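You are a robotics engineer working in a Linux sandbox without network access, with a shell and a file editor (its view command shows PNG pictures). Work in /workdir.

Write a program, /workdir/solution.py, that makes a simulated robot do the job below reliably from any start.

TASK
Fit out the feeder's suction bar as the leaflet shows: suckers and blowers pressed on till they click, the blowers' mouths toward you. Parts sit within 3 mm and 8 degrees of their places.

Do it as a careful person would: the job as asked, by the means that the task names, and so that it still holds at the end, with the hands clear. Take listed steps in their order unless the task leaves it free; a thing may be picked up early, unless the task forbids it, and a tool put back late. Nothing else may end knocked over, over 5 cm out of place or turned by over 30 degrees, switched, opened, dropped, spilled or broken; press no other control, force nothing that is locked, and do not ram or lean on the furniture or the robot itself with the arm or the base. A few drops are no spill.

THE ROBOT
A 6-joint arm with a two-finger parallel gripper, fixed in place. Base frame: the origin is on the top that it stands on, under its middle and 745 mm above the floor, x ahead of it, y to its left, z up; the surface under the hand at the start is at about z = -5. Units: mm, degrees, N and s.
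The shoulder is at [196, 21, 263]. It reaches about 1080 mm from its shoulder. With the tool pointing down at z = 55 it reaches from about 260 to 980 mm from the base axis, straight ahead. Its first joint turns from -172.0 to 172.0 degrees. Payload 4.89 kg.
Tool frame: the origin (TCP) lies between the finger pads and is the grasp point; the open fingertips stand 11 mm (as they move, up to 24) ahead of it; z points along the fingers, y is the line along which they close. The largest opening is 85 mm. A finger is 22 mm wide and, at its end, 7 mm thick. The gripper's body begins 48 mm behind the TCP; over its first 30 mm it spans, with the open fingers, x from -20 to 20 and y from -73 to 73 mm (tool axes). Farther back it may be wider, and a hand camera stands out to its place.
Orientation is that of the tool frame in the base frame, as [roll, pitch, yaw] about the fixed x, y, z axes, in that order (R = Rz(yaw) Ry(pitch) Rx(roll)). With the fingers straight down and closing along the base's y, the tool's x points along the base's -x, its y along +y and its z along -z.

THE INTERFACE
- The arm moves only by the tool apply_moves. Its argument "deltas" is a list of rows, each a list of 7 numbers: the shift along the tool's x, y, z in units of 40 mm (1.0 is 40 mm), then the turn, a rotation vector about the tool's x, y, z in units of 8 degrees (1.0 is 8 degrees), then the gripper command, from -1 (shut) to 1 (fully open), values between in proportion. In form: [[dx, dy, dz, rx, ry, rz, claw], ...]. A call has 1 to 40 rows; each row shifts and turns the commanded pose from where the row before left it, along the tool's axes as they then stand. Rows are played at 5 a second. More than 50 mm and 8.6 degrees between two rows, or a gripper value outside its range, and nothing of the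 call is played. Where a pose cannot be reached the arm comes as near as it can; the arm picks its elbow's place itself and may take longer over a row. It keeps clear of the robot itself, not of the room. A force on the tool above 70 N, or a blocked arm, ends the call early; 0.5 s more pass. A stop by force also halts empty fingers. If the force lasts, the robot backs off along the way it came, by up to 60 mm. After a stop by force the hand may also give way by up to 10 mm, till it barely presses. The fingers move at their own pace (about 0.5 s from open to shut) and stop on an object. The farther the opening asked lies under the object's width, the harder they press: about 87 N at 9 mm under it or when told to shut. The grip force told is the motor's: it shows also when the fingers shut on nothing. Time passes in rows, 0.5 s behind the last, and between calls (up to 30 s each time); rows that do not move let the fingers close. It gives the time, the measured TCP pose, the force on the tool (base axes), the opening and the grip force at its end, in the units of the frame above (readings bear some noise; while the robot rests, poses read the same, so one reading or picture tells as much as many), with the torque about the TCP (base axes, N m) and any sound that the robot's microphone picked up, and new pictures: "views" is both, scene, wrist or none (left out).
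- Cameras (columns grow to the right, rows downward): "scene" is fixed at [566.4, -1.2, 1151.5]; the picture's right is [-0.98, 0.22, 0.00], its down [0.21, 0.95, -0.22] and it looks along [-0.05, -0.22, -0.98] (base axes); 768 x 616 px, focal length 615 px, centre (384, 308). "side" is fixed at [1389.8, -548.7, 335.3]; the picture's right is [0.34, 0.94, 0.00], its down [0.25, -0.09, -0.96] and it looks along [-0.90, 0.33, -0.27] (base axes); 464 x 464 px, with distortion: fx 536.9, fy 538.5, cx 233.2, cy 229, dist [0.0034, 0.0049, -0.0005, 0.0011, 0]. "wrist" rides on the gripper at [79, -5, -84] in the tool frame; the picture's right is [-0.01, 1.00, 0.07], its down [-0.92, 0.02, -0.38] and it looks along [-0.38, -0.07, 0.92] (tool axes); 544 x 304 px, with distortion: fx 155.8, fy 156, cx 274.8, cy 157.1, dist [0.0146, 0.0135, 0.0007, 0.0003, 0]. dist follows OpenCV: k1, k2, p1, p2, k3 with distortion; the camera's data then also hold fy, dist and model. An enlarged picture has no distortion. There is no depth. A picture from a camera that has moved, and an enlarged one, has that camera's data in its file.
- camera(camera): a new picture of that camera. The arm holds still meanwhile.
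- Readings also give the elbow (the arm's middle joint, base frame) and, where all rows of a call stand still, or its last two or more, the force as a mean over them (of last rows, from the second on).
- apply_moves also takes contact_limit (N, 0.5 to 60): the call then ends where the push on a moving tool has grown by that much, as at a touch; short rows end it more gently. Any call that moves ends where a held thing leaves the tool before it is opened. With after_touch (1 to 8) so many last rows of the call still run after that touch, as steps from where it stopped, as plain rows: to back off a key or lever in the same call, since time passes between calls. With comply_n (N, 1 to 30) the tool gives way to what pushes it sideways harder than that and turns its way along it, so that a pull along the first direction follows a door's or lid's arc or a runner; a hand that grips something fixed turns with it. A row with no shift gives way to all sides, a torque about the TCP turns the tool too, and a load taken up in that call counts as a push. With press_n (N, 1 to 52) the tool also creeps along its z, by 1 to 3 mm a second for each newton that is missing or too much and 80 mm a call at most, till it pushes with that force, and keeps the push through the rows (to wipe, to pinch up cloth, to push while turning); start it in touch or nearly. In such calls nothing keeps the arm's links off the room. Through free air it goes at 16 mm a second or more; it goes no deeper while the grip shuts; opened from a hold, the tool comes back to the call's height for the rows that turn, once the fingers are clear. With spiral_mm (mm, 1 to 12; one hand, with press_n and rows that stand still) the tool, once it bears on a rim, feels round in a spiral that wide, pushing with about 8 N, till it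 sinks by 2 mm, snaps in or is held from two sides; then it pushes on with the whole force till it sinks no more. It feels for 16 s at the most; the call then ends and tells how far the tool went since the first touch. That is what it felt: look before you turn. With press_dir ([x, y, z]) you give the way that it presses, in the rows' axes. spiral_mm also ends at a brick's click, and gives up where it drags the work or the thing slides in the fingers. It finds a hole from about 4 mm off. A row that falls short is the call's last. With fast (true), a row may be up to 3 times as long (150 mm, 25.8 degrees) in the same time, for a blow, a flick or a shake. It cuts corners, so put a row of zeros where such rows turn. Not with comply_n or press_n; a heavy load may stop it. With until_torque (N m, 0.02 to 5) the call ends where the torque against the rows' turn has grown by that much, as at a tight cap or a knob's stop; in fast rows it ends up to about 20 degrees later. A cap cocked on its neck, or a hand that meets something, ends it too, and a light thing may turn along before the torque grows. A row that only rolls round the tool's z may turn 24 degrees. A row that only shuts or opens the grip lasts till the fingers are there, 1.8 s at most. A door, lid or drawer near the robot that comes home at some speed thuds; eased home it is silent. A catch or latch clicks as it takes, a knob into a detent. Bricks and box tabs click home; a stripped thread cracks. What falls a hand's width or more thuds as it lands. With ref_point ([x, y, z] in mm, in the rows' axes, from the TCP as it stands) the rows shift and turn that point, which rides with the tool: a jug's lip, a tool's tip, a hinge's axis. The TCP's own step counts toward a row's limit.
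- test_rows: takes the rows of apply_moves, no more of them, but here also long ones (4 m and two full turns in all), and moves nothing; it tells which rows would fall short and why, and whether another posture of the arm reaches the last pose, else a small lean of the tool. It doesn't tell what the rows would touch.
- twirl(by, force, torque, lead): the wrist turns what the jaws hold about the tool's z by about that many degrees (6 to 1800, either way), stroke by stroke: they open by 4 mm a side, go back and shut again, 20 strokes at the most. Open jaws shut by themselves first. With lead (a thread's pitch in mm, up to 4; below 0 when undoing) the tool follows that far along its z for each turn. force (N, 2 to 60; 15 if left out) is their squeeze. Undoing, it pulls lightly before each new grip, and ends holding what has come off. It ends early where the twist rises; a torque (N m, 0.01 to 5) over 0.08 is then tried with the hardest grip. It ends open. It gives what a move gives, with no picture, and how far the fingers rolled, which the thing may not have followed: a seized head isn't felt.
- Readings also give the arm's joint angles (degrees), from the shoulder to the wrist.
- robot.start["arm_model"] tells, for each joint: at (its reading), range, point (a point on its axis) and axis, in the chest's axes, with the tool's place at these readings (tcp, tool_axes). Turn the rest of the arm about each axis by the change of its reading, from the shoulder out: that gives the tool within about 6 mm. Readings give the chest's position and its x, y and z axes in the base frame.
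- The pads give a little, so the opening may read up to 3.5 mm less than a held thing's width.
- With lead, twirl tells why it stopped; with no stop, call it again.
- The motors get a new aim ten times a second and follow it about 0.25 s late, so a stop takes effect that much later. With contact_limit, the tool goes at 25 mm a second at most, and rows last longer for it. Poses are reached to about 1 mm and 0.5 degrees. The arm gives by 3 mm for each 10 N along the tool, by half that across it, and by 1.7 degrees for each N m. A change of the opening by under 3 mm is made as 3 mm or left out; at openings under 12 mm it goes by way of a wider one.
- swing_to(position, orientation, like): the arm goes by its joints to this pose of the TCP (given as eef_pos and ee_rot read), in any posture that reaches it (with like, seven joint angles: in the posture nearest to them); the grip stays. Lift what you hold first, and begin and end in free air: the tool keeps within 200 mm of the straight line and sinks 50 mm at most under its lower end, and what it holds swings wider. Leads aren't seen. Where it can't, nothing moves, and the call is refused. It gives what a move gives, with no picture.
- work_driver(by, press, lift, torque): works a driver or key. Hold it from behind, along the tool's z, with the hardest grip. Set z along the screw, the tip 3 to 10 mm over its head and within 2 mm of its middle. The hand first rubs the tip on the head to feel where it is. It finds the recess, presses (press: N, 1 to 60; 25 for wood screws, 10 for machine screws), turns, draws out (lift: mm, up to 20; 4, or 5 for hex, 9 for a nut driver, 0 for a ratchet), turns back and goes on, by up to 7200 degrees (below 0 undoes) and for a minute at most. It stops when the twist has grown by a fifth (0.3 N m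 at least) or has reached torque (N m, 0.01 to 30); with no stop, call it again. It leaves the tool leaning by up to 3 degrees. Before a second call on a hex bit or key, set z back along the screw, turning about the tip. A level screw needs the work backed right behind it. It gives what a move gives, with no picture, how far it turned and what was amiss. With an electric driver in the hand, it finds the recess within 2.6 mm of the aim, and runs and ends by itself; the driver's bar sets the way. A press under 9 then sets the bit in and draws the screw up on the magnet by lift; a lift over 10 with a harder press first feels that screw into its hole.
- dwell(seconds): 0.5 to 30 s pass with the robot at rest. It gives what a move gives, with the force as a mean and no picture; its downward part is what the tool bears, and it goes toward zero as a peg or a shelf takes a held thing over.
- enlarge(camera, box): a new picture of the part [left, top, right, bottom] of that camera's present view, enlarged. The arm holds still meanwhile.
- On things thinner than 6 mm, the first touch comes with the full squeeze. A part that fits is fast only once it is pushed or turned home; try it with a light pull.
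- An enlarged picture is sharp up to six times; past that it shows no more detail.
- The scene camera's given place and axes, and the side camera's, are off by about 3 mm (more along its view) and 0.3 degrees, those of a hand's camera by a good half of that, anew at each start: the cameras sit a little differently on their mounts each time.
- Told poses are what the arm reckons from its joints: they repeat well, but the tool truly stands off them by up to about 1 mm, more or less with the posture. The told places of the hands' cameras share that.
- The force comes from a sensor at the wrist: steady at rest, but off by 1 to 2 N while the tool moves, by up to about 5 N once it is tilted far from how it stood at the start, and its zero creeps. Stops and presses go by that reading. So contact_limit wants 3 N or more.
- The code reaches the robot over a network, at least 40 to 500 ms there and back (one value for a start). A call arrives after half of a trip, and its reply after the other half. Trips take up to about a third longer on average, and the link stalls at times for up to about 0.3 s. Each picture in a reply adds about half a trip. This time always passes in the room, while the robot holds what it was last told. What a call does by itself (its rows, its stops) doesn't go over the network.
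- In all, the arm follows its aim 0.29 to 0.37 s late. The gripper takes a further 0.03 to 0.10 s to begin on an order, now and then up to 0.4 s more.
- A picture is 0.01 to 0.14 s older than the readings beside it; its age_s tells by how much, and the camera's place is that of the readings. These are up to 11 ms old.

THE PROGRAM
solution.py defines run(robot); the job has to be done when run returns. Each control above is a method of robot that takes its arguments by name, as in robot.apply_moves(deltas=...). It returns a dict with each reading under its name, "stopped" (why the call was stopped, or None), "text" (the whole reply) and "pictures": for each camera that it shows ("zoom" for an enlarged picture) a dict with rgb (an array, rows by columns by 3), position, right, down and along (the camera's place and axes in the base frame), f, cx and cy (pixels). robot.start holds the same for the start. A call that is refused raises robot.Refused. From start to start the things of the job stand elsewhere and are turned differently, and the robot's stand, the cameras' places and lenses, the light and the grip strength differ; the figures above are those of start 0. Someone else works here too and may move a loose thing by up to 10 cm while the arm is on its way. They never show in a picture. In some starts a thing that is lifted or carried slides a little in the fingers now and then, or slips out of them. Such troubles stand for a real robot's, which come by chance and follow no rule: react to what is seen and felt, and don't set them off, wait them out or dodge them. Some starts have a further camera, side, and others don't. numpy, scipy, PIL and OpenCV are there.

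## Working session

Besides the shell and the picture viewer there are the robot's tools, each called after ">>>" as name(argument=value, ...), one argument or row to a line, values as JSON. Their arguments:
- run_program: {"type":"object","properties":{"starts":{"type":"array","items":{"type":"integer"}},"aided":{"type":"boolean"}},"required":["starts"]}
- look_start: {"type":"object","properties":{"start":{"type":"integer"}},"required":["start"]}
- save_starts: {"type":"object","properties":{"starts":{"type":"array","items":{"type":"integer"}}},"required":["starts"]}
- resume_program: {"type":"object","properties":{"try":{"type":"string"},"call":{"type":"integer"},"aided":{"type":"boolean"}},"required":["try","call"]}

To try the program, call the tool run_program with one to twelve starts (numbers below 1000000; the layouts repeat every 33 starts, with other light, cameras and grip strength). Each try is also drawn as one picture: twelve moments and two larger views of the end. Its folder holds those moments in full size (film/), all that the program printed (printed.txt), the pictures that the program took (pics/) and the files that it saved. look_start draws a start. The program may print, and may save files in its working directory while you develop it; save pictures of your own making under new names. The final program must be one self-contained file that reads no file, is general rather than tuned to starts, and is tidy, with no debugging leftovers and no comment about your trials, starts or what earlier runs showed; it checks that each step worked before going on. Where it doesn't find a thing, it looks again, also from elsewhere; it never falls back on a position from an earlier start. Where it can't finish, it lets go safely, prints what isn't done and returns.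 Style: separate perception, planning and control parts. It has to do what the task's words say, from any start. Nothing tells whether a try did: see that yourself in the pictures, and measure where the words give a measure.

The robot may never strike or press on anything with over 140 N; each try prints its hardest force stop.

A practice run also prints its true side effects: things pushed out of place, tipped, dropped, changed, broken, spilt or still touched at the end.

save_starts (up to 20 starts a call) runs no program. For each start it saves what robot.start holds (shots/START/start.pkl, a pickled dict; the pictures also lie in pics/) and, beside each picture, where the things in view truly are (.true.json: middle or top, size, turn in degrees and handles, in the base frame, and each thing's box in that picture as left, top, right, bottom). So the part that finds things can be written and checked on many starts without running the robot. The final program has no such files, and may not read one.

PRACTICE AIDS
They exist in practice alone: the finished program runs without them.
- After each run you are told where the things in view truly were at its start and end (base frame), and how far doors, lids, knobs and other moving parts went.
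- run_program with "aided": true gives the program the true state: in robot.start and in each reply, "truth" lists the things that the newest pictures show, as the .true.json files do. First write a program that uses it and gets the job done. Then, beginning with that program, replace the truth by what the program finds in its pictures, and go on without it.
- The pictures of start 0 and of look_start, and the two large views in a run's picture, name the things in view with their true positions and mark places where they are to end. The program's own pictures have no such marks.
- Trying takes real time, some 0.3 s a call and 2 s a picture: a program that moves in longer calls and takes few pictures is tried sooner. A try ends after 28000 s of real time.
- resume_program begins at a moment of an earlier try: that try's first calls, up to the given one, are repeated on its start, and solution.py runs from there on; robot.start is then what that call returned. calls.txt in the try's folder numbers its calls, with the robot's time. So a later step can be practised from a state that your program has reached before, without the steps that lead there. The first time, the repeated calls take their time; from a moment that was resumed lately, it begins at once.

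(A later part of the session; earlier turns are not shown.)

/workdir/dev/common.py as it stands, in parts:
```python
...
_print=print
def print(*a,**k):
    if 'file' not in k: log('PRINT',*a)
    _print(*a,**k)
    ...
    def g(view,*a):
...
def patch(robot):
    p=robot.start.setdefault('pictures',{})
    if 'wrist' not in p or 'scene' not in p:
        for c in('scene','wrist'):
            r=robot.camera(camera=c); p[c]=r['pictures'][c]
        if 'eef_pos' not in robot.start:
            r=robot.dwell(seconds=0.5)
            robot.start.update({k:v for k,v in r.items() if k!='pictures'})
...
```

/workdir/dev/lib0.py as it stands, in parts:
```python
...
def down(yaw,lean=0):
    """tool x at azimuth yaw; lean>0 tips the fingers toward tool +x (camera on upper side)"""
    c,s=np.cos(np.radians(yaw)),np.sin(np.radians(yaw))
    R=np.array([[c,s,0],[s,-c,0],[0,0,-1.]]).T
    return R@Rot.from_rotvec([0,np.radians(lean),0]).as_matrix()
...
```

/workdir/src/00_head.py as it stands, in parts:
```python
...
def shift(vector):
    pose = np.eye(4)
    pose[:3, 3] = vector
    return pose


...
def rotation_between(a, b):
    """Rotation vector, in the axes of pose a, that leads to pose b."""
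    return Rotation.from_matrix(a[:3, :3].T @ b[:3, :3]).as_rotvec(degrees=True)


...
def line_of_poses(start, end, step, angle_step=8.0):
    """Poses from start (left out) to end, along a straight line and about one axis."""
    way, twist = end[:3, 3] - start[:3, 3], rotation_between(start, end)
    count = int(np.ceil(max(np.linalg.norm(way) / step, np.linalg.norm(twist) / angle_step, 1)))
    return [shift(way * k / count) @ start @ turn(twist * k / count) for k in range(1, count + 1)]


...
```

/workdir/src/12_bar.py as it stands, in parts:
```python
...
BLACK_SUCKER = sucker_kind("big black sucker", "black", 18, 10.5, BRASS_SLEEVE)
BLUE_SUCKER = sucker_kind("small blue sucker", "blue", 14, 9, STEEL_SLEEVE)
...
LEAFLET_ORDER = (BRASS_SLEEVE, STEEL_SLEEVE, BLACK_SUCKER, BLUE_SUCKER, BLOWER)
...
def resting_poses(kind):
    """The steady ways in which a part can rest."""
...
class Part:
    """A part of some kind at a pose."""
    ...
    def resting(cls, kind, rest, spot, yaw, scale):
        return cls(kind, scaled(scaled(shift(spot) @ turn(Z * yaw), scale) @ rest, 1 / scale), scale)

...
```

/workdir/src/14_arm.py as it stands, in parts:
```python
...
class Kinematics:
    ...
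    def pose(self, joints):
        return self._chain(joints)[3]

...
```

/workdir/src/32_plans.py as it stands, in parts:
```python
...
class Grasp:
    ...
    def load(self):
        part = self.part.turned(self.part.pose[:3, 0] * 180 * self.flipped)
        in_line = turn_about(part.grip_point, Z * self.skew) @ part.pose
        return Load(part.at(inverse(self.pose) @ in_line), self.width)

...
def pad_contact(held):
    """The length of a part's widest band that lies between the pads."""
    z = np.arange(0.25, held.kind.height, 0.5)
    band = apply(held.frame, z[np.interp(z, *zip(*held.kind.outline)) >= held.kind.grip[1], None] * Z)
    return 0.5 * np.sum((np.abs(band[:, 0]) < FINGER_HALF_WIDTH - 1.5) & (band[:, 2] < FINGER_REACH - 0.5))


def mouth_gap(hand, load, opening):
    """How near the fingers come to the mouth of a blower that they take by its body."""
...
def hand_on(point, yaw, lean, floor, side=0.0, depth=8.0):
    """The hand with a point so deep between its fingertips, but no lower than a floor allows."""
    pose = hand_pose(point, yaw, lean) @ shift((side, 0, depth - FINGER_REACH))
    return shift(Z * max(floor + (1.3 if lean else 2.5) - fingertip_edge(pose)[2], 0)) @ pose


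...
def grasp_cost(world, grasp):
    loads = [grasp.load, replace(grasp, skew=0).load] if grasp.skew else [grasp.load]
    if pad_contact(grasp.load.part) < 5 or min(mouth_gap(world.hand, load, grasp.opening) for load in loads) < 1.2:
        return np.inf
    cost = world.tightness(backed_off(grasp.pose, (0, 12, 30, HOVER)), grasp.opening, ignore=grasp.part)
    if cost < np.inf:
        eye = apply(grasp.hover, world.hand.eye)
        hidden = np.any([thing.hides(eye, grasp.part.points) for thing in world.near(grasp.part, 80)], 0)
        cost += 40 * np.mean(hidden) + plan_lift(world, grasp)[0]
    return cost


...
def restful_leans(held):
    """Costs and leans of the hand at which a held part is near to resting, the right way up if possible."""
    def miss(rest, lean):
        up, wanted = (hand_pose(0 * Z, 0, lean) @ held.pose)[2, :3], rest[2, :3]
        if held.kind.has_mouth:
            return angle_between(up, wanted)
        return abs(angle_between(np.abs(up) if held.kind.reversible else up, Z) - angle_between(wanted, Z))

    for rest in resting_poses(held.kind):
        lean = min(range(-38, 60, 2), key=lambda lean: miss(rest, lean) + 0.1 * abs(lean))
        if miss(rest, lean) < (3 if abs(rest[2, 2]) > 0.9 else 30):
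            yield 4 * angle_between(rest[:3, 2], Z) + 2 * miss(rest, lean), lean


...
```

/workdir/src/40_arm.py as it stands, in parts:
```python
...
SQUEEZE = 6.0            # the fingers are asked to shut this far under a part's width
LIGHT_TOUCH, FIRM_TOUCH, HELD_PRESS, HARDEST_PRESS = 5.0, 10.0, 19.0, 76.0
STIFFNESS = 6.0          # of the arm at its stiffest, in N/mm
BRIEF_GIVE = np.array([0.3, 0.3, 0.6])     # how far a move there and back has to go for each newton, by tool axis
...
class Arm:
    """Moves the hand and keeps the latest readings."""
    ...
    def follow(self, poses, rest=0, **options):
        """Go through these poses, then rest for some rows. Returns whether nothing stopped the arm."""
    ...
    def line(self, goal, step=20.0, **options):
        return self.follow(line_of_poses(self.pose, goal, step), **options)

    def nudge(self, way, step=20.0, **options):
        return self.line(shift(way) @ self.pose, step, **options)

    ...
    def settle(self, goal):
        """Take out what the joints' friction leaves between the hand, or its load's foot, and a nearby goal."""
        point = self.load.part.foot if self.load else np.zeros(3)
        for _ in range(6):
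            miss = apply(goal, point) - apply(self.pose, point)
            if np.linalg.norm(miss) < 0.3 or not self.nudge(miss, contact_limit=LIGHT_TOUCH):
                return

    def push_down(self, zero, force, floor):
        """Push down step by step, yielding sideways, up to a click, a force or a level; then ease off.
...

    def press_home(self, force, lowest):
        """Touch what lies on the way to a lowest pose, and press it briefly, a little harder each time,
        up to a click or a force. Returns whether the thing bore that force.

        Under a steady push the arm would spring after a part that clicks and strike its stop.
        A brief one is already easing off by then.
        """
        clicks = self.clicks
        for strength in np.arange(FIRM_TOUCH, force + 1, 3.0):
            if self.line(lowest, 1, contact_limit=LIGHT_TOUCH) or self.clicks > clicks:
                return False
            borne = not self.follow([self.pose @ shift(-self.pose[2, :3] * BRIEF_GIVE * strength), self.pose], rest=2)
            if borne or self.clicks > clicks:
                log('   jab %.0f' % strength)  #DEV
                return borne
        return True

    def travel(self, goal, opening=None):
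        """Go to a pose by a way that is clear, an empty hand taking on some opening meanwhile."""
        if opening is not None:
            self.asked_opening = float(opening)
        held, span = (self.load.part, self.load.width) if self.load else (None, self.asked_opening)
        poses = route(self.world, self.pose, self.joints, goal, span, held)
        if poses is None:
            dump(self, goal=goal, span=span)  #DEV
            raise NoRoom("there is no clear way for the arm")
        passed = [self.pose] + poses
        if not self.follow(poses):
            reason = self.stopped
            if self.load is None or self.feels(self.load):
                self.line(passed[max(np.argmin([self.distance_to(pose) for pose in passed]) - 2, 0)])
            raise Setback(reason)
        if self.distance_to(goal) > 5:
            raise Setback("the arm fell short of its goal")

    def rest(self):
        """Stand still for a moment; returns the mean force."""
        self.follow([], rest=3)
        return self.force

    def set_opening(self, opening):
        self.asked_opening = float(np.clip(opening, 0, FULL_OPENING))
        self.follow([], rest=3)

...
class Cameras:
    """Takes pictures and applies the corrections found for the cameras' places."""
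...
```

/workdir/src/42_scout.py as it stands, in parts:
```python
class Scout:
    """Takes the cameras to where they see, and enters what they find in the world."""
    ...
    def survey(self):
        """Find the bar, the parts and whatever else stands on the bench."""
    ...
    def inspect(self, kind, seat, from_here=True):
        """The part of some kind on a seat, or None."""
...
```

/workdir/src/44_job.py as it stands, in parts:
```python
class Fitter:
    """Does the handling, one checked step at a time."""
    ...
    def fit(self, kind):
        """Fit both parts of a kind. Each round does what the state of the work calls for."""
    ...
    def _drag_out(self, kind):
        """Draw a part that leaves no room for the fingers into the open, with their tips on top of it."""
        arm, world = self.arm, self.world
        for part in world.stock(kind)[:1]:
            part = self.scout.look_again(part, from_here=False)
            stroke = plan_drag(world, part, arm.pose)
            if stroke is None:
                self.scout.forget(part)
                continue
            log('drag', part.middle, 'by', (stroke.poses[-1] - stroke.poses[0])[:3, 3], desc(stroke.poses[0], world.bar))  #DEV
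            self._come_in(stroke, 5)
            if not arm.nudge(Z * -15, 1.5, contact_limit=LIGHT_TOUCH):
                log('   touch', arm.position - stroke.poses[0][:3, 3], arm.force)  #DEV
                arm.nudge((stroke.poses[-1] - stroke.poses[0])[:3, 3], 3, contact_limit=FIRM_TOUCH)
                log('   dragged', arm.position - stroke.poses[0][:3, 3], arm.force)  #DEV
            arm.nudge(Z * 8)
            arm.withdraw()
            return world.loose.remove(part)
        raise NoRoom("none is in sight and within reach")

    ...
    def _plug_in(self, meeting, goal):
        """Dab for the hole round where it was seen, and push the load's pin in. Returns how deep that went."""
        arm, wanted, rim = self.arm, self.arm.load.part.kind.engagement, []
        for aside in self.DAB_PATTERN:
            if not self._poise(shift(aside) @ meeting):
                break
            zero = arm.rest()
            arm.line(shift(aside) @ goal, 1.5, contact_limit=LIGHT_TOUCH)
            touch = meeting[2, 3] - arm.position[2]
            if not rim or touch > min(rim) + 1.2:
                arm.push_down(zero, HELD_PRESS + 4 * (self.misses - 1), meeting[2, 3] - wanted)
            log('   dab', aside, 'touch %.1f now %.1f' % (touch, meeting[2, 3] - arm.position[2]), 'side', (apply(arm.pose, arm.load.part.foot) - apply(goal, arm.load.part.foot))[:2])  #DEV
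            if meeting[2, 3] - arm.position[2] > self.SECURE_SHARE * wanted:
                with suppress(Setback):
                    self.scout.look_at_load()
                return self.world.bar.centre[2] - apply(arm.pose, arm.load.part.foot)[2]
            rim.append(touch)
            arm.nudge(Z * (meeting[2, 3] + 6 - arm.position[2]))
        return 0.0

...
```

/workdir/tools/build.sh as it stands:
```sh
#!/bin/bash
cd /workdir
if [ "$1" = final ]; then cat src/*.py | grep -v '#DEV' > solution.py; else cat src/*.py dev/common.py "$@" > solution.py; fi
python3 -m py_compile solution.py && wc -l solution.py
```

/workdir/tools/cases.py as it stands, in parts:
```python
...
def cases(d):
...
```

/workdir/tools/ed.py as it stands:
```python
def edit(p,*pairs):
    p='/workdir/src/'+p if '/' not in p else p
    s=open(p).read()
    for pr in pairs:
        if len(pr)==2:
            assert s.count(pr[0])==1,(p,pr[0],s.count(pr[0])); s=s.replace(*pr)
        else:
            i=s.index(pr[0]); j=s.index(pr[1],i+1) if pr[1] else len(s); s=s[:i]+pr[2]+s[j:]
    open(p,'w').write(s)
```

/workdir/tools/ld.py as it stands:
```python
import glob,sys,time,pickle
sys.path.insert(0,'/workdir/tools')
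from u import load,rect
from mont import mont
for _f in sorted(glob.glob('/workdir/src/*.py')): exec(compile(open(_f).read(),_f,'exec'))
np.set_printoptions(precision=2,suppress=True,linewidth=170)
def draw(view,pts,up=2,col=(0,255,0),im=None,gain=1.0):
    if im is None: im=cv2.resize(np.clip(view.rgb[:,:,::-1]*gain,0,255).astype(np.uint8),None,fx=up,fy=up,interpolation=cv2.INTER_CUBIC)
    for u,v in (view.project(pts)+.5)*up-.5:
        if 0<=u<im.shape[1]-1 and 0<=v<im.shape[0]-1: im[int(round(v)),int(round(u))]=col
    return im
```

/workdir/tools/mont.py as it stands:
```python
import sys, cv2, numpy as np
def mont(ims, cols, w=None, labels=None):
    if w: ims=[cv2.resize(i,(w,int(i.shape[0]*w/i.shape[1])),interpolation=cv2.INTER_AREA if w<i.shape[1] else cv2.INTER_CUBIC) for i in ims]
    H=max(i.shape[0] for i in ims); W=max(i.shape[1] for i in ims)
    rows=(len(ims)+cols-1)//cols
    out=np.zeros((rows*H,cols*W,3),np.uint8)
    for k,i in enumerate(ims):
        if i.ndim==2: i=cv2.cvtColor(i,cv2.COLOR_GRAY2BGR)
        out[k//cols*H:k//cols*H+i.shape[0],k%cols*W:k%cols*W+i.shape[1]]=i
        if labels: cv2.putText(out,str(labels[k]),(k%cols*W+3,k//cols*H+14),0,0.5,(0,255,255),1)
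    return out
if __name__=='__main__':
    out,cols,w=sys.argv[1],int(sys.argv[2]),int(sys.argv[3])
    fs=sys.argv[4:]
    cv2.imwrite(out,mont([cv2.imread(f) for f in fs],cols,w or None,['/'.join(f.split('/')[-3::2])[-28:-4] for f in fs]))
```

```bash
cd /workdir; grep -n "" runs/038_start43/calls.txt | awk -F'[ :]+' '{print}' | sed -n '745,800p' | cut -c1-220; cat dev/e6.py dev/e7.py
```

```text
745:745 1144.3 s apply_moves
746:746 1145.2 s apply_moves
747:747 1146.2 s apply_moves
748:748 1147.2 s apply_moves
749:749 1148.1 s apply_moves
750:750 1149.1 s apply_moves
751:751 1150.0 s apply_moves
752:752 1151.6 s apply_moves
753:753 1152.8 s apply_moves
754:754 1154.3 s apply_moves
755:755 1156.0 s apply_moves
756:756 1156.1 s enlarge
757:757 1157.4 s apply_moves
758:758 1160.1 s apply_moves
759:759 1161.1 s apply_moves
760:760 1162.0 s apply_moves
761:761 1163.0 s apply_moves
762:762 1163.9 s apply_moves
763:763 1164.9 s apply_moves
764:764 1165.9 s apply_moves
765:765 1168.1 s apply_moves
766:766 1169.7 s apply_moves
767:767 1171.0 s apply_moves
768:768 1172.6 s apply_moves
769:769 1173.9 s apply_moves
770:770 1175.5 s apply_moves
771:771 1176.9 s apply_moves
772:772 1178.5 s apply_moves
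773:773 1179.8 s apply_moves
774:774 1181.4 s apply_moves
775:775 1182.7 s apply_moves
776:776 1184.3 s apply_moves
777:777 1185.7 s apply_moves
778:778 1187.2 s apply_moves
779:779 1188.6 s apply_moves
780:780 1190.2 s apply_moves
781:781 1191.6 s apply_moves
782:782 1193.1 s apply_moves
783:783 1194.5 s apply_moves
784:784 1196.1 s apply_moves
785:785 1197.5 s apply_moves
786:786 1199.0 s apply_moves
787:787 1200.4 s apply_moves
788:788 1202.0 s apply_moves
789:789 1203.3 s apply_moves
790:790 1204.9 s apply_moves
791:791 1206.3 s apply_moves
792:792 1207.9 s apply_moves
793:793 1209.3 s apply_moves
794:794 1210.9 s apply_moves
795:795 1212.3 s apply_moves
796:796 1213.9 s apply_moves
797:797 1215.3 s apply_moves
798:798 1216.9 s apply_moves
799:799 1218.3 s apply_moves
800:800 1219.9 s apply_moves
def run(robot):
    patch(robot)
    arm = Arm(robot); cams=Cameras(robot, arm)
    tip=apply(arm.pose,(0,0,16))-Z*42
    def shot(k):
        v=cams.zoom('wrist',tip+Z*15,35); cv2.imwrite('s%02d.jpg'%k,v.rgb[:,:,::-1])
    shot(0)
    arm.set_opening(0); shot(1)
    p0=arm.pose; f0=arm.rest(); push=np.zeros(3)
    for k in range(0,22):
        arm.nudge(np.r_[push[:2]/6,-1.5],rest=2); push=arm.force-f0
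        log(k,arm.position-p0[:3,3],rotation_between(p0,arm.pose),'F',push,arm.opening,arm.grip_force)
        if k==6: shot(2)
        if push[2]>45 or arm.clicks: break
    shot(3)
    for k in range(10):
        arm.nudge(np.r_[push[:2]/6,max(push[2]/4,1)],rest=2); push=arm.force-f0
        log('up',k,arm.position-p0[:3,3],rotation_between(p0,arm.pose),'F',push,arm.opening,arm.grip_force)
        if push[2]<2: break
import re
def run(robot):
    patch(robot)
    arm = Arm(robot); arm.asked_opening=0
    p0=arm.pose; f0=arm.rest(); rng=np.random.default_rng(1)
    def peak():
        m=re.search(r'at (\d+) N',arm.stopped or ''); return int(m.group(1)) if m else 0
    def steps():
        c=arm.clicks; push=np.zeros(3); arm.nudge(-Z*rng.uniform(3,4.8),rest=2)
        for k in range(16):
            ok=arm.nudge(np.r_[push[:2]/6,-1.8],rest=2)
            if arm.clicks>c or not ok: return round(push[2]),peak()
            push=arm.force-f0
    def pulses(extra,inc,first):
        c=arm.clicks
        for a in np.arange(first+rng.uniform(0,inc),36,inc):
            p=arm.pose
            ok=arm.follow([shift(-Z*a)@p,shift(Z*min(extra,49-a))@p],rest=2)
            if arm.clicks>c or not ok: return round(a),peak()
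            if extra: arm.line(shift(Z*1)@p,4); arm.nudge(-Z*5,1,contact_limit=4)
    for name,f,n in (('pulse',lambda:pulses(0,2,17),8),('steps',steps,0)):
        res=[]
        for k in range(n):
            arm.line(p0,5); arm.settle(p0); free=arm.nudge(-Z*10,1,contact_limit=4); z=arm.position[2]-p0[2,3]
            if free: _print('no touch',res); return
            res.append((float(round(z,1)),f()))
            arm.nudge(Z*25); arm.set_opening(24); g=shift(-Z*26)@p0
            arm.line(g,4,contact_limit=5); arm.settle(g); arm.set_opening(0); g=arm.pose
            for j in range(14):
                arm.nudge(Z*1.0,rest=2)
                if arm.position[2]>g[2,3]+5.5: break
            up=arm.position[2]-g[2,3]
            arm.push_down(f0,19,g[2,3]+6.8)
            log(name,res[-1],'pulled',up,j,arm.position[2]-g[2,3],arm.force,arm.clicks)
            if arm.position[2]>g[2,3]+8: _print('not back in',res); return
            arm.set_opening(24); arm.line(shift(Z*10)@p0,8); arm.set_opening(0)
        _print(name,res)
```

```bash
cd /workdir; cat > dev/e8.py <<'EOF'
def run(robot):
    patch(robot)
    arm = Arm(robot); arm.asked_opening=0; cams=Cameras(robot, arm)
    p0=arm.pose; f0=arm.rest(); push=np.zeros(3)
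    print(arm.position, arm.joints, p0[:3,:3])
    def truth():
        r=robot.camera(camera='wrist')
        return [(np.array(t['centre']),t['tilt'],t['yaw']) for t in r.get('truth',[]) if 'blower' in t['name']]
    print(truth())
    arm.nudge(-Z*12,1,contact_limit=5)
    for k in range(24):
        ok=arm.nudge(np.r_[push[:2]/6,-1.5],rest=2); push=arm.force-f0
        print(k,arm.position-p0[:3,3],rotation_between(p0,arm.pose),'F',push,arm.stopped)
        if push[2]>60 or arm.clicks or not ok: break
    print(truth())
    arm.nudge(Z*25)
EOF
tools/build.sh dev/e8.py; grep " fit" runs/038_start43/log.txt | tail -8; python3 tools/mont.py /tmp/m.png 3 500 $(ls runs/038_start43/fit*.jpg | tail -6)
```

```text
2434 solution.py
 1111       fit074 red sup 0.70 (True, 0)
 1134       fit075 red sup 0.50 (True, 0)
 1138       fit076 red sup 0.77 (True, 1)
 1156       fit077 red sup 0.88 (True, 1)
 1228       fit078 red sup 0.86 (True, 2)
 1300       fit079 red sup 0.87 (True, 3)
 1363       fit080 red sup 0.87 (True, 2)
 1438       fit081 red sup 0.89 (True, 2)
```

>>> resume_program(
  try="038_start43",
  call=764,
  aided=true,
)

```text
start 43: the program ran to its end; ended at 1186 s after 18 calls; force stops 3, the hardest at 75 N; side effects: the hand isn't clear of sb blower0; picture: runs/039_start43/film.png
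truly, at the start (base frame, mm): long brass sleeve middle [254.0, -468.0, 4.0], turned 58.0 degrees; short steel sleeve middle [315.0, -744.0, -1.0], turned 6.0 degrees; long brass sleeve middle [515.0, -571.0, 4.0], turned 143.0 degrees; short steel sleeve middle [134.0, -232.0, -1.0], turned 85.0 degrees; big black sucker middle [369.0, -140.0, 2.0], turned 58.0 degrees; small blue sucker middle [260.0, -217.0, 2.0], turned 95.0 degrees; red blower middle [424.0, -723.0, 0.0], turned -119.0 degrees; big black sucker middle [188.0, -323.0, 2.0], turned -116.0 degrees; small blue sucker middle [457.0, -618.0, 2.0], turned 28.0 degrees; red blower middle [491.0, -481.0, 0.0], turned -84.0 degrees
truly, at the end (base frame, mm): 
[ 330.3 -380.2  104.5] [-71.2  17.1 128.3 145.3  90.1 -83. ] [[-1.  -0.2 -0. ]
 [-0.2  1.   0. ]
 [ 0.   0.  -1. ]]
[]
0 [-0.9 -0.2 -4.9] [0. 0. 0.] F [-0.   0.2  3.1] None
1 [-0.7 -0.6 -5. ] [ 0.1 -0.   0. ] F [-0.2  0.7  8.1] None
2 [-0.6 -0.5 -5. ] [0.1 0.1 0. ] F [-0.4  0.1 10.6] None
3 [-0.3 -1.7 -5.3] [ 0.2  0.1 -0. ] F [-0.3  0.5 15.5] None
4 [-0.3 -1.6 -5.7] [ 0.2 -0.  -0. ] F [-0.4  0.5 17.9] None
5 [-0.7 -1.2 -5.8] [ 0.3 -0.  -0.1] F [-0.4  0.6 20.8] None
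6 [-0.1 -1.4 -6.1] [ 0.3  0.1 -0. ] F [-1.1  0.8 24.5] None
7 [-0.4 -1.6 -6.2] [ 0.3 -0.  -0.1] F [-0.6  1.1 28.4] None
8 [-0.5 -1.6 -6.2] [ 0.3 -0.  -0.1] F [-0.5  2.1 31.4] None
9 [-0.7 -0.2 -9.7] [ 0.3 -0.  -0. ] F [-0.8  1.7 32. ] None
10 [ -1.    0.2 -11.1] [ 0.2 -0.1 -0.1] F [-0.2  3.4 28.4] None
[]
```

View /tmp/m.png

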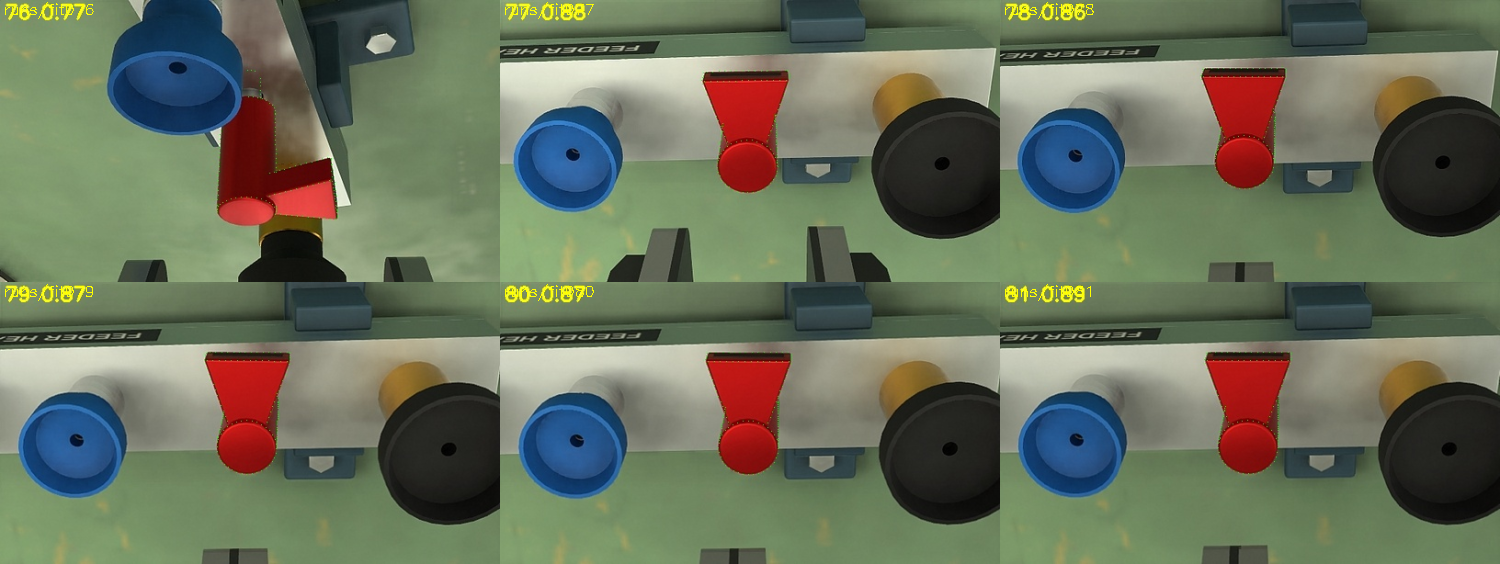

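```bash
cd /workdir; grep -H "^pulse\|^steps\|^press\|no touch\|not back" runs/0[12]*/printed.txt runs/03[0-2]*/printed.txt 2>/dev/null | cut -c1-420; grep -H "passed its limit" runs/0[12]*/log.txt 2>/dev/null | sed 's/stopped in row//; s/the force on the tool passed its limit//' | cut -c1-110 | head -40
```

```text
runs/027_start1/printed.txt:steps [(-5.5, (41, 140)), (-20.0, (4, 70)), (-19.6, None), (-19.6, None), (-19.9, None), (-20.7, None)]
runs/027_start1/printed.txt:pulse [(-20.1, None), (-20.3, None), (-19.9, None), (-20.3, None), (-20.0, None), (-19.9, None)]
runs/028_start1/printed.txt:no touch [(np.float64(-5.5), (24, 0))]
runs/029_start1/printed.txt:pulse [(-5.5, (24, 0)), (-6.2, (23, 0)), (-6.3, (23, 0)), (-5.7, (25, 70)), (-6.0, (26, 87)), (-5.6, (26, 79)), (-6.0, (25, 75)), (-6.4, (22, 0))]
runs/029_start1/printed.txt:steps []
runs/016_start8/log.txt:  384    !! ['heard: snap']  3:  at 77 N (the readings are from af
runs/022_start1/log.txt:  569    !! ['heard: snap']  3:  at 92 N (the readings are from af
runs/022_start1/log.txt:  723    !! ['heard: snap']  3:  at 118 N (the readings are from a
runs/022_start8/log.txt:  722    !! ['heard: snap']  3:  at 89 N (the readings are from af
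runs/023_start1/log.txt:  723    !! ['heard: snap']  3:  at 81 N (the readings are from af
runs/025_start15/log.txt:  947    !! ['heard: snap']  3:  at 88 N (the readings are from af
runs/027_start1/log.txt:  724    !! ['heard: snap']  3:  at 140 N (the readings are from a
runs/027_start1/log.txt:  784    !! []  2:  at 70 N (the readings are from af
runs/027_start1/log.txt: 1360    !! []  3:  at 116 N (the readings are from a
runs/027_start1/log.txt: 1412    !! []  3:  at 163 N (the readings are from a
runs/027_start1/log.txt: 1460    !! []  3:  at 274 N (the readings are from a
runs/027_start1/log.txt: 1517    !! []  3:  at 140 N (the readings are from a
runs/027_start1/log.txt: 1564    !! []  3:  at 70 N (the readings are from af
runs/027_start1/log.txt: 1606    !! []  3:  at 171 N (the readings are from a
runs/029_start1/log.txt:  891    !! []  2:  at 70 N (the readings are from af
runs/029_start1/log.txt:  947    !! []  2:  at 87 N (the readings are from af
runs/029_start1/log.txt: 1005    !! []  2:  at 79 N (the readings are from af
runs/029_start1/log.txt: 1064    !! []  3:  at 75 N (the readings are from af
```

```bash
cd /workdir; cat > dev/e8.py <<'EOF'
def run(robot):
    patch(robot)
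    arm = Arm(robot); arm.asked_opening=0
    p0=arm.pose; f0=arm.rest(); push=np.zeros(3)
    def show(*a): _print(*a,arm.position-p0[:3,3],'F',arm.force-f0,(arm.stopped or '')[40:70])
    arm.nudge(-Z*12,1,contact_limit=5); show('touch')
    for k in range(5):
        arm.nudge(-Z*2,rest=2); show('static',k)
    arm.nudge(Z*13,3); arm.line(p0); arm.settle(p0)
    for s in range(10,75,3):
        arm.nudge(-Z*12,1,contact_limit=5); a=arm.position-p0[:3,3]
        ok=arm.follow([shift(-Z*0.6*s)@arm.pose,arm.pose],rest=2); show('pulse',s,a)
        if arm.clicks or not ok: break
        arm.nudge(Z*4); arm.settle(shift(-Z*2)@p0)
    arm.nudge(Z*25)
EOF
tools/build.sh dev/e8.py
```

```text
2433 solution.py
```

>>> resume_program(
  try="038_start43",
  call=764,
  aided=true,
)

```text
start 43: the program ran to its end; ended at 1352 s after 156 calls; force stops 1, the hardest at 79 N; side effects: none; picture: runs/040_start43/film.png
truly, at the start (base frame, mm): long brass sleeve middle [254.0, -468.0, 4.0], turned 58.0 degrees; short steel sleeve middle [315.0, -744.0, -1.0], turned 6.0 degrees; long brass sleeve middle [515.0, -571.0, 4.0], turned 143.0 degrees; short steel sleeve middle [134.0, -232.0, -1.0], turned 85.0 degrees; big black sucker middle [369.0, -140.0, 2.0], turned 58.0 degrees; small blue sucker middle [260.0, -217.0, 2.0], turned 95.0 degrees; red blower middle [424.0, -723.0, 0.0], turned -119.0 degrees; big black sucker middle [188.0, -323.0, 2.0], turned -116.0 degrees; small blue sucker middle [457.0, -618.0, 2.0], turned 28.0 degrees; red blower middle [491.0, -481.0, 0.0], turned -84.0 degrees
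truly, at the end (base frame, mm): 
touch [-0.6 -0.2 -4.9] F [ 0.4 -0.2  0.9] changed by as much as was aske
static 0 [-0.5 -0.3 -4.9] F [-0.   0.7  5.5] 
static 1 [-0.1 -1.2 -5. ] F [-0.2  0.6 10.3] 
static 2 [ 0.2 -1.6 -5.1] F [-0.4  0.3 15.2] 
static 3 [-0.1 -0.9 -5.7] F [-0.1  0.5 19.2] 
static 4 [ 0.3 -1.5 -5.7] F [-1.3  1.5 23.2] 
pulse 10 [-0.2  0.5 -5.7] [-0.2  0.3 -5.6] F [ 0.4 -0.5  1.4] 
pulse 13 [-0.2  0.1 -5.6] [-0.1  0.5 -5.6] F [ 0.2 -0.5  1.6] 
pulse 16 [-0.2 -1.2 -5.7] [ 0.  -0.7 -5.7] F [-0.1 -0.7  1.7] 
pulse 19 [ 0.   0.5 -5.7] [-0.3  1.  -5.8] F [-0.  -0.2  1.6] 
pulse 22 [-0.4 -0.3 -5.8] [-0.9 -0.7 -5.8] F [ 1.  -0.6  2. ] 
pulse 25 [ 0.6  0.  -5.6] [ 0.2 -0.3 -5.7] F [ 1.1 -0.5  2.4] 
pulse 28 [ 0.1 -0.2 -5.9] [-0.2 -0.3 -5.9] F [ 0.8 -0.4  2.4] 
pulse 31 [-0.2  0.4 -5.9] [-0.5  0.6 -5.9] F [ 0.6 -0.1  2.7] 
pulse 34 [-0.4  0.4 -5.8] [-0.5  0.3 -5.9] F [ 1.1 -0.2  3. ] 
pulse 37 [ 0.7  0.4 -5.9] [ 0.5  0.3 -6. ] F [ 1.1 -0.1  3.3] 
pulse 40 [ 0.3 -0.2 -5.9] [ 0.1 -0.2 -5.9] F [ 1.  -0.2  3.4] 
pulse 43 [ 0.4 -0.2 -5.8] [ 0.3 -0.3 -5.9] F [ 1.2 -0.1  3.9] 
pulse 46 [ 0.1 -0.1 -6.1] [ 0.  -0.2 -6.1] F [ 0.9 -0.1  3.9] 
pulse 49 [ 0.1 -0.3 -6.2] [ 0.  -0.2 -6.3] F [1.3 0.  4.2] 
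pulse 52 [-0.1 -0.2 -6.2] [ 0.1  0.2 -6.4] F [0.9 0.  3.6] 
pulse 55 [-0.1 -0.2 -6.1] [-0.1 -0.7 -6.3] F [1.2 0.2 4.2] 
pulse 58 [ 0.   0.1 -6.4] [-0.2  0.  -6.5] F [1.1 0.2 4.3] 
pulse 61 [-0.1 -0.3 -6.6] [-0.1 -0.4 -6.7] F [1.1 0.6 4.8] 
pulse 64 [ 0.6 -0.3 -6.5] [-0.1  0.  -6.6] F [1.2 0.1 4.7] 
pulse 67 [ 0.2  0.1 -6.6] [ 1.1 -1.4 -7. ] F [-0.4  3.   9.9] passed its limit at 79 N (the
```

```bash
cd /workdir; head -3 runs/029_start1/calls.txt; head -3 runs/029_start1/log.txt; awk '{print $1,$2,$4}' runs/029_start1/calls.txt | grep -n "camera" | tail -4; awk '{print $1,$2,$4}' runs/027_start1/calls.txt | grep -n "camera" | tail -4
cat > dev/e8.py <<'EOF'
import re
def run(robot):
    patch(robot)
    arm = Arm(robot); arm.asked_opening=0
    p0=arm.pose; f0=arm.rest(); rng=np.random.default_rng(1)
    def peak():
        m=re.search(r'at (\d+) N',arm.stopped or ''); return int(m.group(1)) if m else 0
    def saw(step,inc,first):
        c=arm.clicks; zs=[]
        for a in np.arange(first+rng.uniform(0,inc),36,inc):
            if arm.nudge(-Z*6,1,contact_limit=5) or arm.clicks>c: return 'free',zs
            p=arm.pose
            ok=arm.follow(line_of_poses(p,shift(-Z*a)@p,step)+[p],rest=2); zs.append(float(round(arm.position[2]-p0[2,3],1)))
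            if arm.clicks>c or not ok: return round(a),peak(),arm.clicks>c,zs[-3:]
    for name,f,n in (('saw4',lambda:saw(4,1.2,10),4),('saw8',lambda:saw(8,1.2,10),3)):
        for k in range(n):
            arm.line(p0,5); arm.settle(p0); free=arm.nudge(-Z*10,1,contact_limit=4); z=arm.position[2]-p0[2,3]
            if free: _print('no touch'); return
            r=f(); _print(name,round(z,1),r)
            arm.nudge(Z*25); arm.set_opening(24); g=shift(-Z*26)@p0
            arm.line(g,4,contact_limit=5); arm.settle(g); arm.set_opening(0); g=arm.pose
            for j in range(14):
                arm.nudge(Z*1.0,rest=2)
                if arm.position[2]>g[2,3]+5.5: break
            up=arm.position[2]-g[2,3]
            arm.push_down(f0,19,g[2,3]+6.8)
            if arm.position[2]>g[2,3]+8: _print('not back in'); return
            arm.set_opening(24); arm.line(shift(Z*10)@p0,8); arm.set_opening(0)
EOF
tools/build.sh dev/e8.py
```

```text
1 1.9 s apply_moves
2 2.1 s camera
3 2.7 s camera
  718    !! ['heard: snap'] 
  743    !! ['heard: pop'] 
  755 pulse (-5.5, (24, 0)) pulled 10.700000000000003 9 5.099999999999994 [ 2.4 -1.5  2.2] 1
57:57 76.4 camera
98:98 142.4 camera
440:440 705.7 camera
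441:441 706.0 camera
57:57 76.4 camera
98:98 142.4 camera
440:440 705.7 camera
441:441 706.0 camera
2446 solution.py
```

>>> resume_program(
  try="038_start43",
  call=764,
  aided=true,
)

```text
start 43: the program ran to its end; ended at 1443 s after 172 calls; force stops 2, the hardest at 75 N; side effects: none; picture: runs/041_start43/film.png
truly, at the start (base frame, mm): long brass sleeve middle [254.0, -468.0, 4.0], turned 58.0 degrees; short steel sleeve middle [315.0, -744.0, -1.0], turned 6.0 degrees; long brass sleeve middle [515.0, -571.0, 4.0], turned 143.0 degrees; short steel sleeve middle [134.0, -232.0, -1.0], turned 85.0 degrees; big black sucker middle [369.0, -140.0, 2.0], turned 58.0 degrees; small blue sucker middle [260.0, -217.0, 2.0], turned 95.0 degrees; red blower middle [424.0, -723.0, 0.0], turned -119.0 degrees; big black sucker middle [188.0, -323.0, 2.0], turned -116.0 degrees; small blue sucker middle [457.0, -618.0, 2.0], turned 28.0 degrees; red blower middle [491.0, -481.0, 0.0], turned -84.0 degrees
truly, at the end (base frame, mm): 
saw4 -5.0 (29, 73, False, [-6.2, -6.3, -6.6])
saw4 -0.6 ('free', [-0.9])
saw4 -0.5 (29, 75, False, [-6.5, -6.6, -6.7])
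saw4 -0.4 ('free', [-0.3])
no touch
```

```bash
cd /workdir; cp dev/e8.py dev/e9.py; cat > dev/e8.py <<'EOF'
def run(robot):
    patch(robot)
    arm = Arm(robot); arm.asked_opening=0
    p0=arm.pose; f0=arm.rest(); push=np.zeros(3); j0=arm.joints
    def show(*a): _print(*a,arm.position-p0[:3,3],'F',arm.force-f0,'J',arm.joints-j0,(arm.stopped or '')[40:70])
    arm.nudge(-Z*12,1,contact_limit=5); show('touch')
    for k in range(14):
        ok=arm.nudge(-Z*2,rest=2); show('static',k)
        if arm.clicks or not ok or arm.force[2]>58: break
    for k in range(8):
        ok=arm.nudge(Z*4,rest=2); show('back',k)
        if arm.force[2]<3: break
    arm.nudge(Z*25)
EOF
tools/build.sh dev/e8.py
```

```text
2431 solution.py
```

>>> resume_program(
  try="038_start43",
  call=764,
  aided=true,
)

```text
start 43: the program ran to its end; ended at 1197 s after 24 calls; force stops 0; side effects: none; picture: runs/042_start43/film.png
truly, at the start (base frame, mm): long brass sleeve middle [254.0, -468.0, 4.0], turned 58.0 degrees; short steel sleeve middle [315.0, -744.0, -1.0], turned 6.0 degrees; long brass sleeve middle [515.0, -571.0, 4.0], turned 143.0 degrees; short steel sleeve middle [134.0, -232.0, -1.0], turned 85.0 degrees; big black sucker middle [369.0, -140.0, 2.0], turned 58.0 degrees; small blue sucker middle [260.0, -217.0, 2.0], turned 95.0 degrees; red blower middle [424.0, -723.0, 0.0], turned -119.0 degrees; big black sucker middle [188.0, -323.0, 2.0], turned -116.0 degrees; small blue sucker middle [457.0, -618.0, 2.0], turned 28.0 degrees; red blower middle [491.0, -481.0, 0.0], turned -84.0 degrees
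truly, at the end (base frame, mm): 
touch [-0.6 -0.2 -4.9] F [ 0.4 -0.2  0.9] J [-0.1  0.7  0.2  0.8  0.   0. ] changed by as much as was aske
static 0 [-0.5 -0.3 -4.9] F [-0.   0.7  5.5] J [-0.1  0.7  0.2  0.9  0.   0. ] 
static 1 [-0.1 -1.2 -5. ] F [-0.2  0.6 10.3] J [-0.1  0.8  0.1  1.   0.   0. ] 
static 2 [ 0.2 -1.6 -5.1] F [-0.4  0.3 15.2] J [0.  0.8 0.1 1.1 0.1 0. ] 
static 3 [-0.1 -0.9 -5.7] F [-0.1  0.5 19.2] J [-0.1  0.8  0.3  1.3  0.   0. ] 
static 4 [ 0.3 -1.5 -5.7] F [-1.3  1.5 23.2] J [0.  0.9 0.1 1.2 0.1 0. ] 
static 5 [ 0.  -1.5 -6.2] F [-0.6  1.4 27.4] J [-0.1  1.   0.2  1.5  0.   0. ] 
static 6 [-0.1 -2.  -6.2] F [-0.6  2.7 33.4] J [-0.1  1.   0.2  1.5  0.  -0.1] 
static 7 [-0.1 -2.1 -6.3] F [-1.   3.8 38.5] J [-0.1  1.   0.2  1.5  0.  -0.1] 
static 8 [-0.1 -2.3 -6.4] F [-1.3  4.7 41.9] J [-0.1  1.1  0.2  1.5  0.  -0.1] 
static 9 [ 0.  -2.5 -6.5] F [-1.7  5.9 47.1] J [-0.1  1.1  0.1  1.5  0.  -0.1] 
static 10 [ 0.2 -2.4 -6.7] F [-2.2  7.1 52.4] J [-0.1  1.2  0.1  1.4  0.  -0.1] 
static 11 [ 0.4 -2.3 -6.9] F [-2.3  6.2 57.2] J [-0.1  1.2  0.2  1.7  0.1  0. ] 
static 12 [ 0.5 -2.6 -7. ] F [-2.9  8.6 62.8] J [0.  1.2 0.1 1.7 0.1 0. ] 
back 0 [ 0.6 -2.4 -7.1] F [-2.   5.2 52.5] J [0.  1.2 0.1 1.7 0.1 0. ] 
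back 1 [ 0.4 -2.1 -7.1] F [-1.3  4.  42. ] J [0.  1.2 0.1 1.5 0.1 0. ] 
back 2 [ 0.3 -2.1 -7.1] F [-0.4  2.7 31.8] J [-0.1  1.2  0.1  1.5  0.  -0.1] 
back 3 [ 0.1 -1.9 -7. ] F [ 0.3  0.2 21.2] J [-0.1  1.1  0.2  1.6  0.  -0.1] 
back 4 [-0.4 -0.9 -7.1] F [ 0.6 -0.9 10.6] J [-0.1  1.   0.3  1.5  0.  -0.1] 
back 5 [-0.6 -0.1 -6.7] F [ 0.  -0.9  0.9] J [-0.1  0.9  0.3  1.2  0.   0. ]
```

```bash
cd /workdir; cat > /tmp/e.py <<'EOF'
exec(open('/workdir/tools/ed.py').read())
edit('40_arm.py',
("    def press_home(self","    def travel(self",'''    def feel_slant(self):
        """Push gently on what the fingertips touch, and ease off. Under a push the arm also sags sideways.

        Returns how far to aim to the side, for each millimetre of a push, so that it acts straight down.
        """
        clicks, zero, aim, sags = self.clicks, self.force, self.position, []
        for _ in range(10):
            step = (self.force - zero) * (1, 1, 0) / STIFFNESS - 1.5 * Z
            moved, aim = self.nudge(step, rest=2), aim + step
            sags.append(self.position - aim - (self.force - zero) * (1, 1, 0) / STIFFNESS)
            if not moved or self.clicks > clicks or self.force[2] - zero[2] > GENTLE_PRESS:
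                break
        if moved:
            self.nudge(self.position - aim, 5, rest=2)
        sag = np.sum(sags, 0)
        return np.clip(-sag / max(sag[2], 10), -0.35, 0.35) * (1, 1, 0)

    def press_home(self, force, lowest):
        """Touch what lies on the way to a lowest pose, and press it briefly, a little harder each time,
        up to a click or a force. Returns whether the thing bore that force.

        Under a steady, hard push the arm would spring after a part that clicks and strike its stop.
        A brief one is already easing off by then.
        """
        clicks = self.clicks

        def touch():
            return self.clicks == clicks and not self.line(lowest, 1, contact_limit=LIGHT_TOUCH) and self.clicks == clicks

        slant = self.feel_slant() if touch() else np.zeros(3)
        log('   slant', 100 * slant, 'clicked' * (self.clicks > clicks))  #DEV
        for strength in np.arange(GENTLE_PRESS, force + 1, 3.0):
            if not touch():
                return False
            depth = self.pose[2, :3] ** 2 @ BRIEF_GIVE * strength
            if not self.follow([shift((slant - Z) * depth) @ self.pose, self.pose], rest=2):
                break
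            if self.clicks > clicks: log('   jab %.0f' % strength)  #DEV
        return True

'''),
("LIGHT_TOUCH, FIRM_TOUCH, HELD_PRESS, HARDEST_PRESS","LIGHT_TOUCH, FIRM_TOUCH, GENTLE_PRESS, HARDEST_PRESS"))
edit('44_job.py',("HELD_PRESS","GENTLE_PRESS"))
EOF
python3 /tmp/e.py; cat > dev/e8.py <<'EOF'
import re
def log(*a): _print(*a,end='; ')
def run(robot):
    patch(robot)
    arm = Arm(robot); arm.asked_opening=0
    p0=arm.pose; f0=arm.rest()
    for k in range(6):
        arm.line(p0,5); arm.settle(p0); c=arm.clicks
        b=arm.press_home(76,shift(-Z*18)@p0); _print('=>',b,arm.position-p0[:3,3])
        arm.nudge(Z*25)
        if arm.clicks==c: continue
        arm.set_opening(24); g=shift(-Z*26)@p0
        arm.line(g,4,contact_limit=5); arm.settle(g); arm.set_opening(0); g=arm.pose
        for j in range(14):
            arm.nudge(Z*1.0,rest=2)
            if arm.position[2]>g[2,3]+5.5: break
        arm.push_down(f0,19,g[2,3]+6.8)
        if arm.position[2]>g[2,3]+8: _print('not back in'); return
        arm.set_opening(24); arm.line(shift(Z*10)@p0,8); arm.set_opening(0)
EOF
tools/build.sh dev/e8.py
```

```text
2460 solution.py
```

>>> resume_program(
  try="038_start43",
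  call=764,
  aided=true,
)

```text
start 43: the program ran to its end; ended at 1693 s after 371 calls; force stops 2, the hardest at 84 N; side effects: the hand isn't clear of sb blower0; picture: runs/043_start43/film.png
truly, at the start (base frame, mm): long brass sleeve middle [254.0, -468.0, 4.0], turned 58.0 degrees; short steel sleeve middle [315.0, -744.0, -1.0], turned 6.0 degrees; long brass sleeve middle [515.0, -571.0, 4.0], turned 143.0 degrees; short steel sleeve middle [134.0, -232.0, -1.0], turned 85.0 degrees; big black sucker middle [369.0, -140.0, 2.0], turned 58.0 degrees; small blue sucker middle [260.0, -217.0, 2.0], turned 95.0 degrees; red blower middle [424.0, -723.0, 0.0], turned -119.0 degrees; big black sucker middle [188.0, -323.0, 2.0], turned -116.0 degrees; small blue sucker middle [457.0, -618.0, 2.0], turned 28.0 degrees; red blower middle [491.0, -481.0, 0.0], turned -84.0 degrees
truly, at the end (base frame, mm): 
   slant [-8.  18.6 -0. ] ;    !! ['heard: snap'] ;    jab 43; => False [-0.6 -0.1 -8. ]
   !! ['heard: pop'] ;    pushed 12, -0.6 over floor;    slant [-10.9  14.3  -0. ] ;    !! ['heard: snap'] stopped in row 3: the force on the tool passed its limit at 70 N (the readings are from af; => True [ -0.7   0.6 -11.1]
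   !! ['heard: pop'] ;    pushed 11, -0.4 over floor;    slant [-7.9 23.3 -0. ] ;    !! ['heard: snap'] ;    jab 43; => False [-0.1  0.1 -7.6]
   !! ['heard: pop'] ;    pushed 10, -0.7 over floor;    slant [-5.7 14.  -0. ] ;    !! ['heard: snap'] ;    jab 43; => False [ 0.2 -0.5 -7.5]
   !! ['heard: pop'] ;    pushed 10, -0.4 over floor;    slant [-4.  20.2 -0. ] ;    !! ['heard: snap'] stopped in row 3: the force on the tool passed its limit at 84 N (the readings are from af; => True [  0.5   0.4 -11. ]
   !! ['heard: pop'] ;    pushed 12, -0.7 over floor;    slant [-7.  17.8 -0. ] ;    !! ['heard: snap'] ;    jab 43; => False [ 0.   0.  -8.3]
   !! ['heard: pop'] ;    pushed 12, -0.7 over floor;
```

>>> resume_program(
  try="029_start1",
  call=439,
  aided=true,
)

```text
start 1: the program ran to its end; ended at 1113 s after 271 calls; force stops 6, the hardest at 92 N; side effects: none; picture: runs/044_start1/film.png
truly, at the start (base frame, mm): long brass sleeve middle [589.0, -95.0, 5.0], turned -53.0 degrees; short steel sleeve middle [341.0, 175.0, 0.0], turned -106.0 degrees; long brass sleeve middle [414.0, -93.0, 5.0], turned 117.0 degrees; short steel sleeve middle [423.0, 121.0, 0.0], turned 38.0 degrees; big black sucker middle [-11.0, 399.0, 3.0], turned -109.0 degrees; small blue sucker middle [260.0, -16.0, 3.0], turned -54.0 degrees; red blower middle [497.0, -242.0, 1.0], turned 133.0 degrees; big black sucker middle [137.0, 280.0, 3.0], turned -18.0 degrees; small blue sucker middle [442.0, 159.0, 3.0], turned 64.0 degrees; red blower middle [342.0, -78.0, 1.0], turned 139.0 degrees; leaflet middle [433.0, 377.0, 115.0], turned -30.0 degrees; drier bottle middle [168.0, 626.0, 103.0], turned -65.0 degrees
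truly, at the end (base frame, mm): long brass sleeve middle [235.0, 159.0, 51.0], turned -54.0 degrees; short steel sleeve middle [347.0, 61.0, 46.0], turned -122.0 degrees; long brass sleeve middle [422.0, -5.0, 51.0], turned 117.0 degrees; short steel sleeve middle [310.0, 94.0, 46.0], turned 6.0 degrees; big black sucker middle [235.0, 159.0, 75.0], turned 177.0 degrees; small blue sucker middle [310.0, 94.0, 65.0], turned 66.0 degrees; red blower middle [379.0, 23.0, 48.0], turned -43.0 degrees; big black sucker middle [422.0, -4.0, 75.0], turned -94.0 degrees; small blue sucker middle [347.0, 61.0, 65.0], turned -56.0 degrees; red blower middle [267.0, 121.0, 48.0], turned -43.0 degrees; drilled block middle [656.0, -51.0, 12.0], turned -85.0 degrees; spray powder carton middle [711.0, 143.0, 92.0], turned -148.0 degrees; leaflet middle [433.0, 377.0, 115.0], turned -30.0 degrees
   slant [-18.4   1.   -0. ] ;    !! ['heard: snap'] ;    jab 37; => False [ 0.5 -0.6 -7. ]
   pushed 10, -0.6 over floor;    slant [-23.2   6.9  -0. ] ;    !! [] stopped in row 3: the force on the tool passed its limit at 81 N (the readings are from af; => True [  0.5  -0.1 -12.2]
   slant [-18.9   6.1  -0. ] ;    !! [] stopped in row 3: the force on the tool passed its limit at 82 N (the readings are from af; => True [ -0.3   0.  -12.1]
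   slant [-20.4  12.1  -0. ] ;    !! [] stopped in row 3: the force on the tool passed its limit at 75 N (the readings are from af; => True [  0.5   0.3 -12.1]
   slant [-23.2   6.7  -0. ] ;    !! [] stopped in row 3: the force on the tool passed its limit at 83 N (the readings are from af; => True [ -0.7   0.4 -12.2]
   slant [-23.9  11.6  -0. ] ;    !! [] stopped in row 3: the force on the tool passed its limit at 82 N (the readings are from af; => True [ -0.7   0.3 -12.1]
```

```bash
cd /workdir; cat > /tmp/t.py <<'EOF'
exec(open('/workdir/tools/ld.py').read()); exec(open('/workdir/tools/cases.py').read())
for k in (BLACK_SUCKER,BLUE_SUCKER):
  p=Part.resting(k,resting_poses(k)[-1],np.zeros(3),0,0.95); print(k.lying_tilt)
  for lean in (30,-37,40,46,52,58):
    print(lean,[pad_contact(Grasp(p,hand_on(p.grip_point,0,lean,0,s,d),0,0).load.part) for s,d in ((0, 9), (5, 9), (-5, 9), (0, 2))])
EOF
python3 /tmp/t.py | sed 's/np.float64//g'
```

```text
61.82140989004083
30 [(3.0), (4.5), (0.5), (1.0)]
-37 [(3.5), (0.0), (3.0), (0.0)]
40 [(3.5), (2.5), (0.0), (0.0)]
46 [(4.5), (2.0), (1.0), (0.0)]
52 [(4.5), (2.0), (2.0), (0.0)]
58 [(3.5), (2.0), (4.0), (0.0)]
70.3461759419467
30 [(3.0), (4.5), (0.5), (1.0)]
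-37 [(3.5), (0.0), (3.0), (0.0)]
40 [(3.5), (2.5), (0.0), (0.0)]
46 [(4.5), (2.0), (1.0), (0.0)]
52 [(4.5), (2.0), (2.0), (0.0)]
58 [(3.5), (2.0), (4.0), (0.0)]
```

```bash
cd /workdir; cat > /tmp/e.py <<'EOF'
exec(open('/workdir/tools/ed.py').read())
edit('32_plans.py',
("""    if pad_contact(grasp.load.part) < 5 or min(mouth_gap(world.hand, load, grasp.opening) for load in loads) < 1.2:
        return np.inf""","""    if (pad_contact(grasp.load.part) < (3.5 if grasp.part.tilt > 150 else 5)
            or min(mouth_gap(world.hand, load, grasp.opening) for load in loads) < 1.2):
        return np.inf"""),
("> 0.9 else 30)","> 0.9 else 40)"))
edit('44_job.py',
("                log('   touch', arm","                arm.nudge(Z * -2.5, rest=2)\n                log('   touch', arm"))
EOF
python3 /tmp/e.py; cat > dev/resume.py <<'EOF'
_ts=Scout.take_stock; _run=run
def _first(self,kinds):
    Scout.take_stock=_ts
    for k in LEAFLET_ORDER:
        got=[self.inspect(k,s,from_here=False) for s in k.seats]
        if not all(got): break
    print('seated',[(k.colour,s.x) for k,s in self.world.seated]); _F[0].pressed|=set(self.world.seated)
    _K.append(k); _ts(self,kinds)
Scout.take_stock=_first; _F=[]; _K=[]
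def run(robot):
    patch(robot)
    if 'arm_model' not in robot.start: robot.start.update(_MODEL)
    arm=Arm(robot); scout=Scout(arm,Cameras(robot,arm)); f=Fitter(arm,scout); _F.append(f); f.MOST_STEPS=14; f.MOST_REPEATS=3
    try:
        scout.survey(); f.fit(_K[0]); print('done')
    except Setback as s: print('stop',s)
EOF
tools/build.sh dev/resume.py; for x in "038_start47 456" "038_start48 758" "037_start47 168" "037_start48 766"; do set -- $x; awk -v t=$2 '$2>t-3 && $2<t+1' runs/$1/calls.txt | tr '\n' ';'; echo $1; done; grep "DROP\|slipped" runs/037_start43/log.txt
```

```text
2459 solution.py
278 454.1 s apply_moves;279 455.8 s apply_moves;280 456.1 s camera;281 456.6 s enlarge;038_start47
506 755.7 s apply_moves;507 757.5 s apply_moves;508 757.6 s enlarge;038_start48
105 166.1 s apply_moves;106 167.8 s apply_moves;107 168.1 s camera;108 168.6 s camera;037_start47
491 763.9 s apply_moves;492 765.6 s apply_moves;493 765.7 s enlarge;037_start48
  113 DROP brass [144.2  70.2  59.1]
  116 PRINT a long brass sleeve slipped out of the fingers
```

```bash
cd /workdir; awk '$2>113 && $2<117' runs/037_start43/calls.txt
```

```text
81 113.3 s apply_moves
82 115.0 s apply_moves
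83 116.5 s apply_moves
84 116.6 s camera
```

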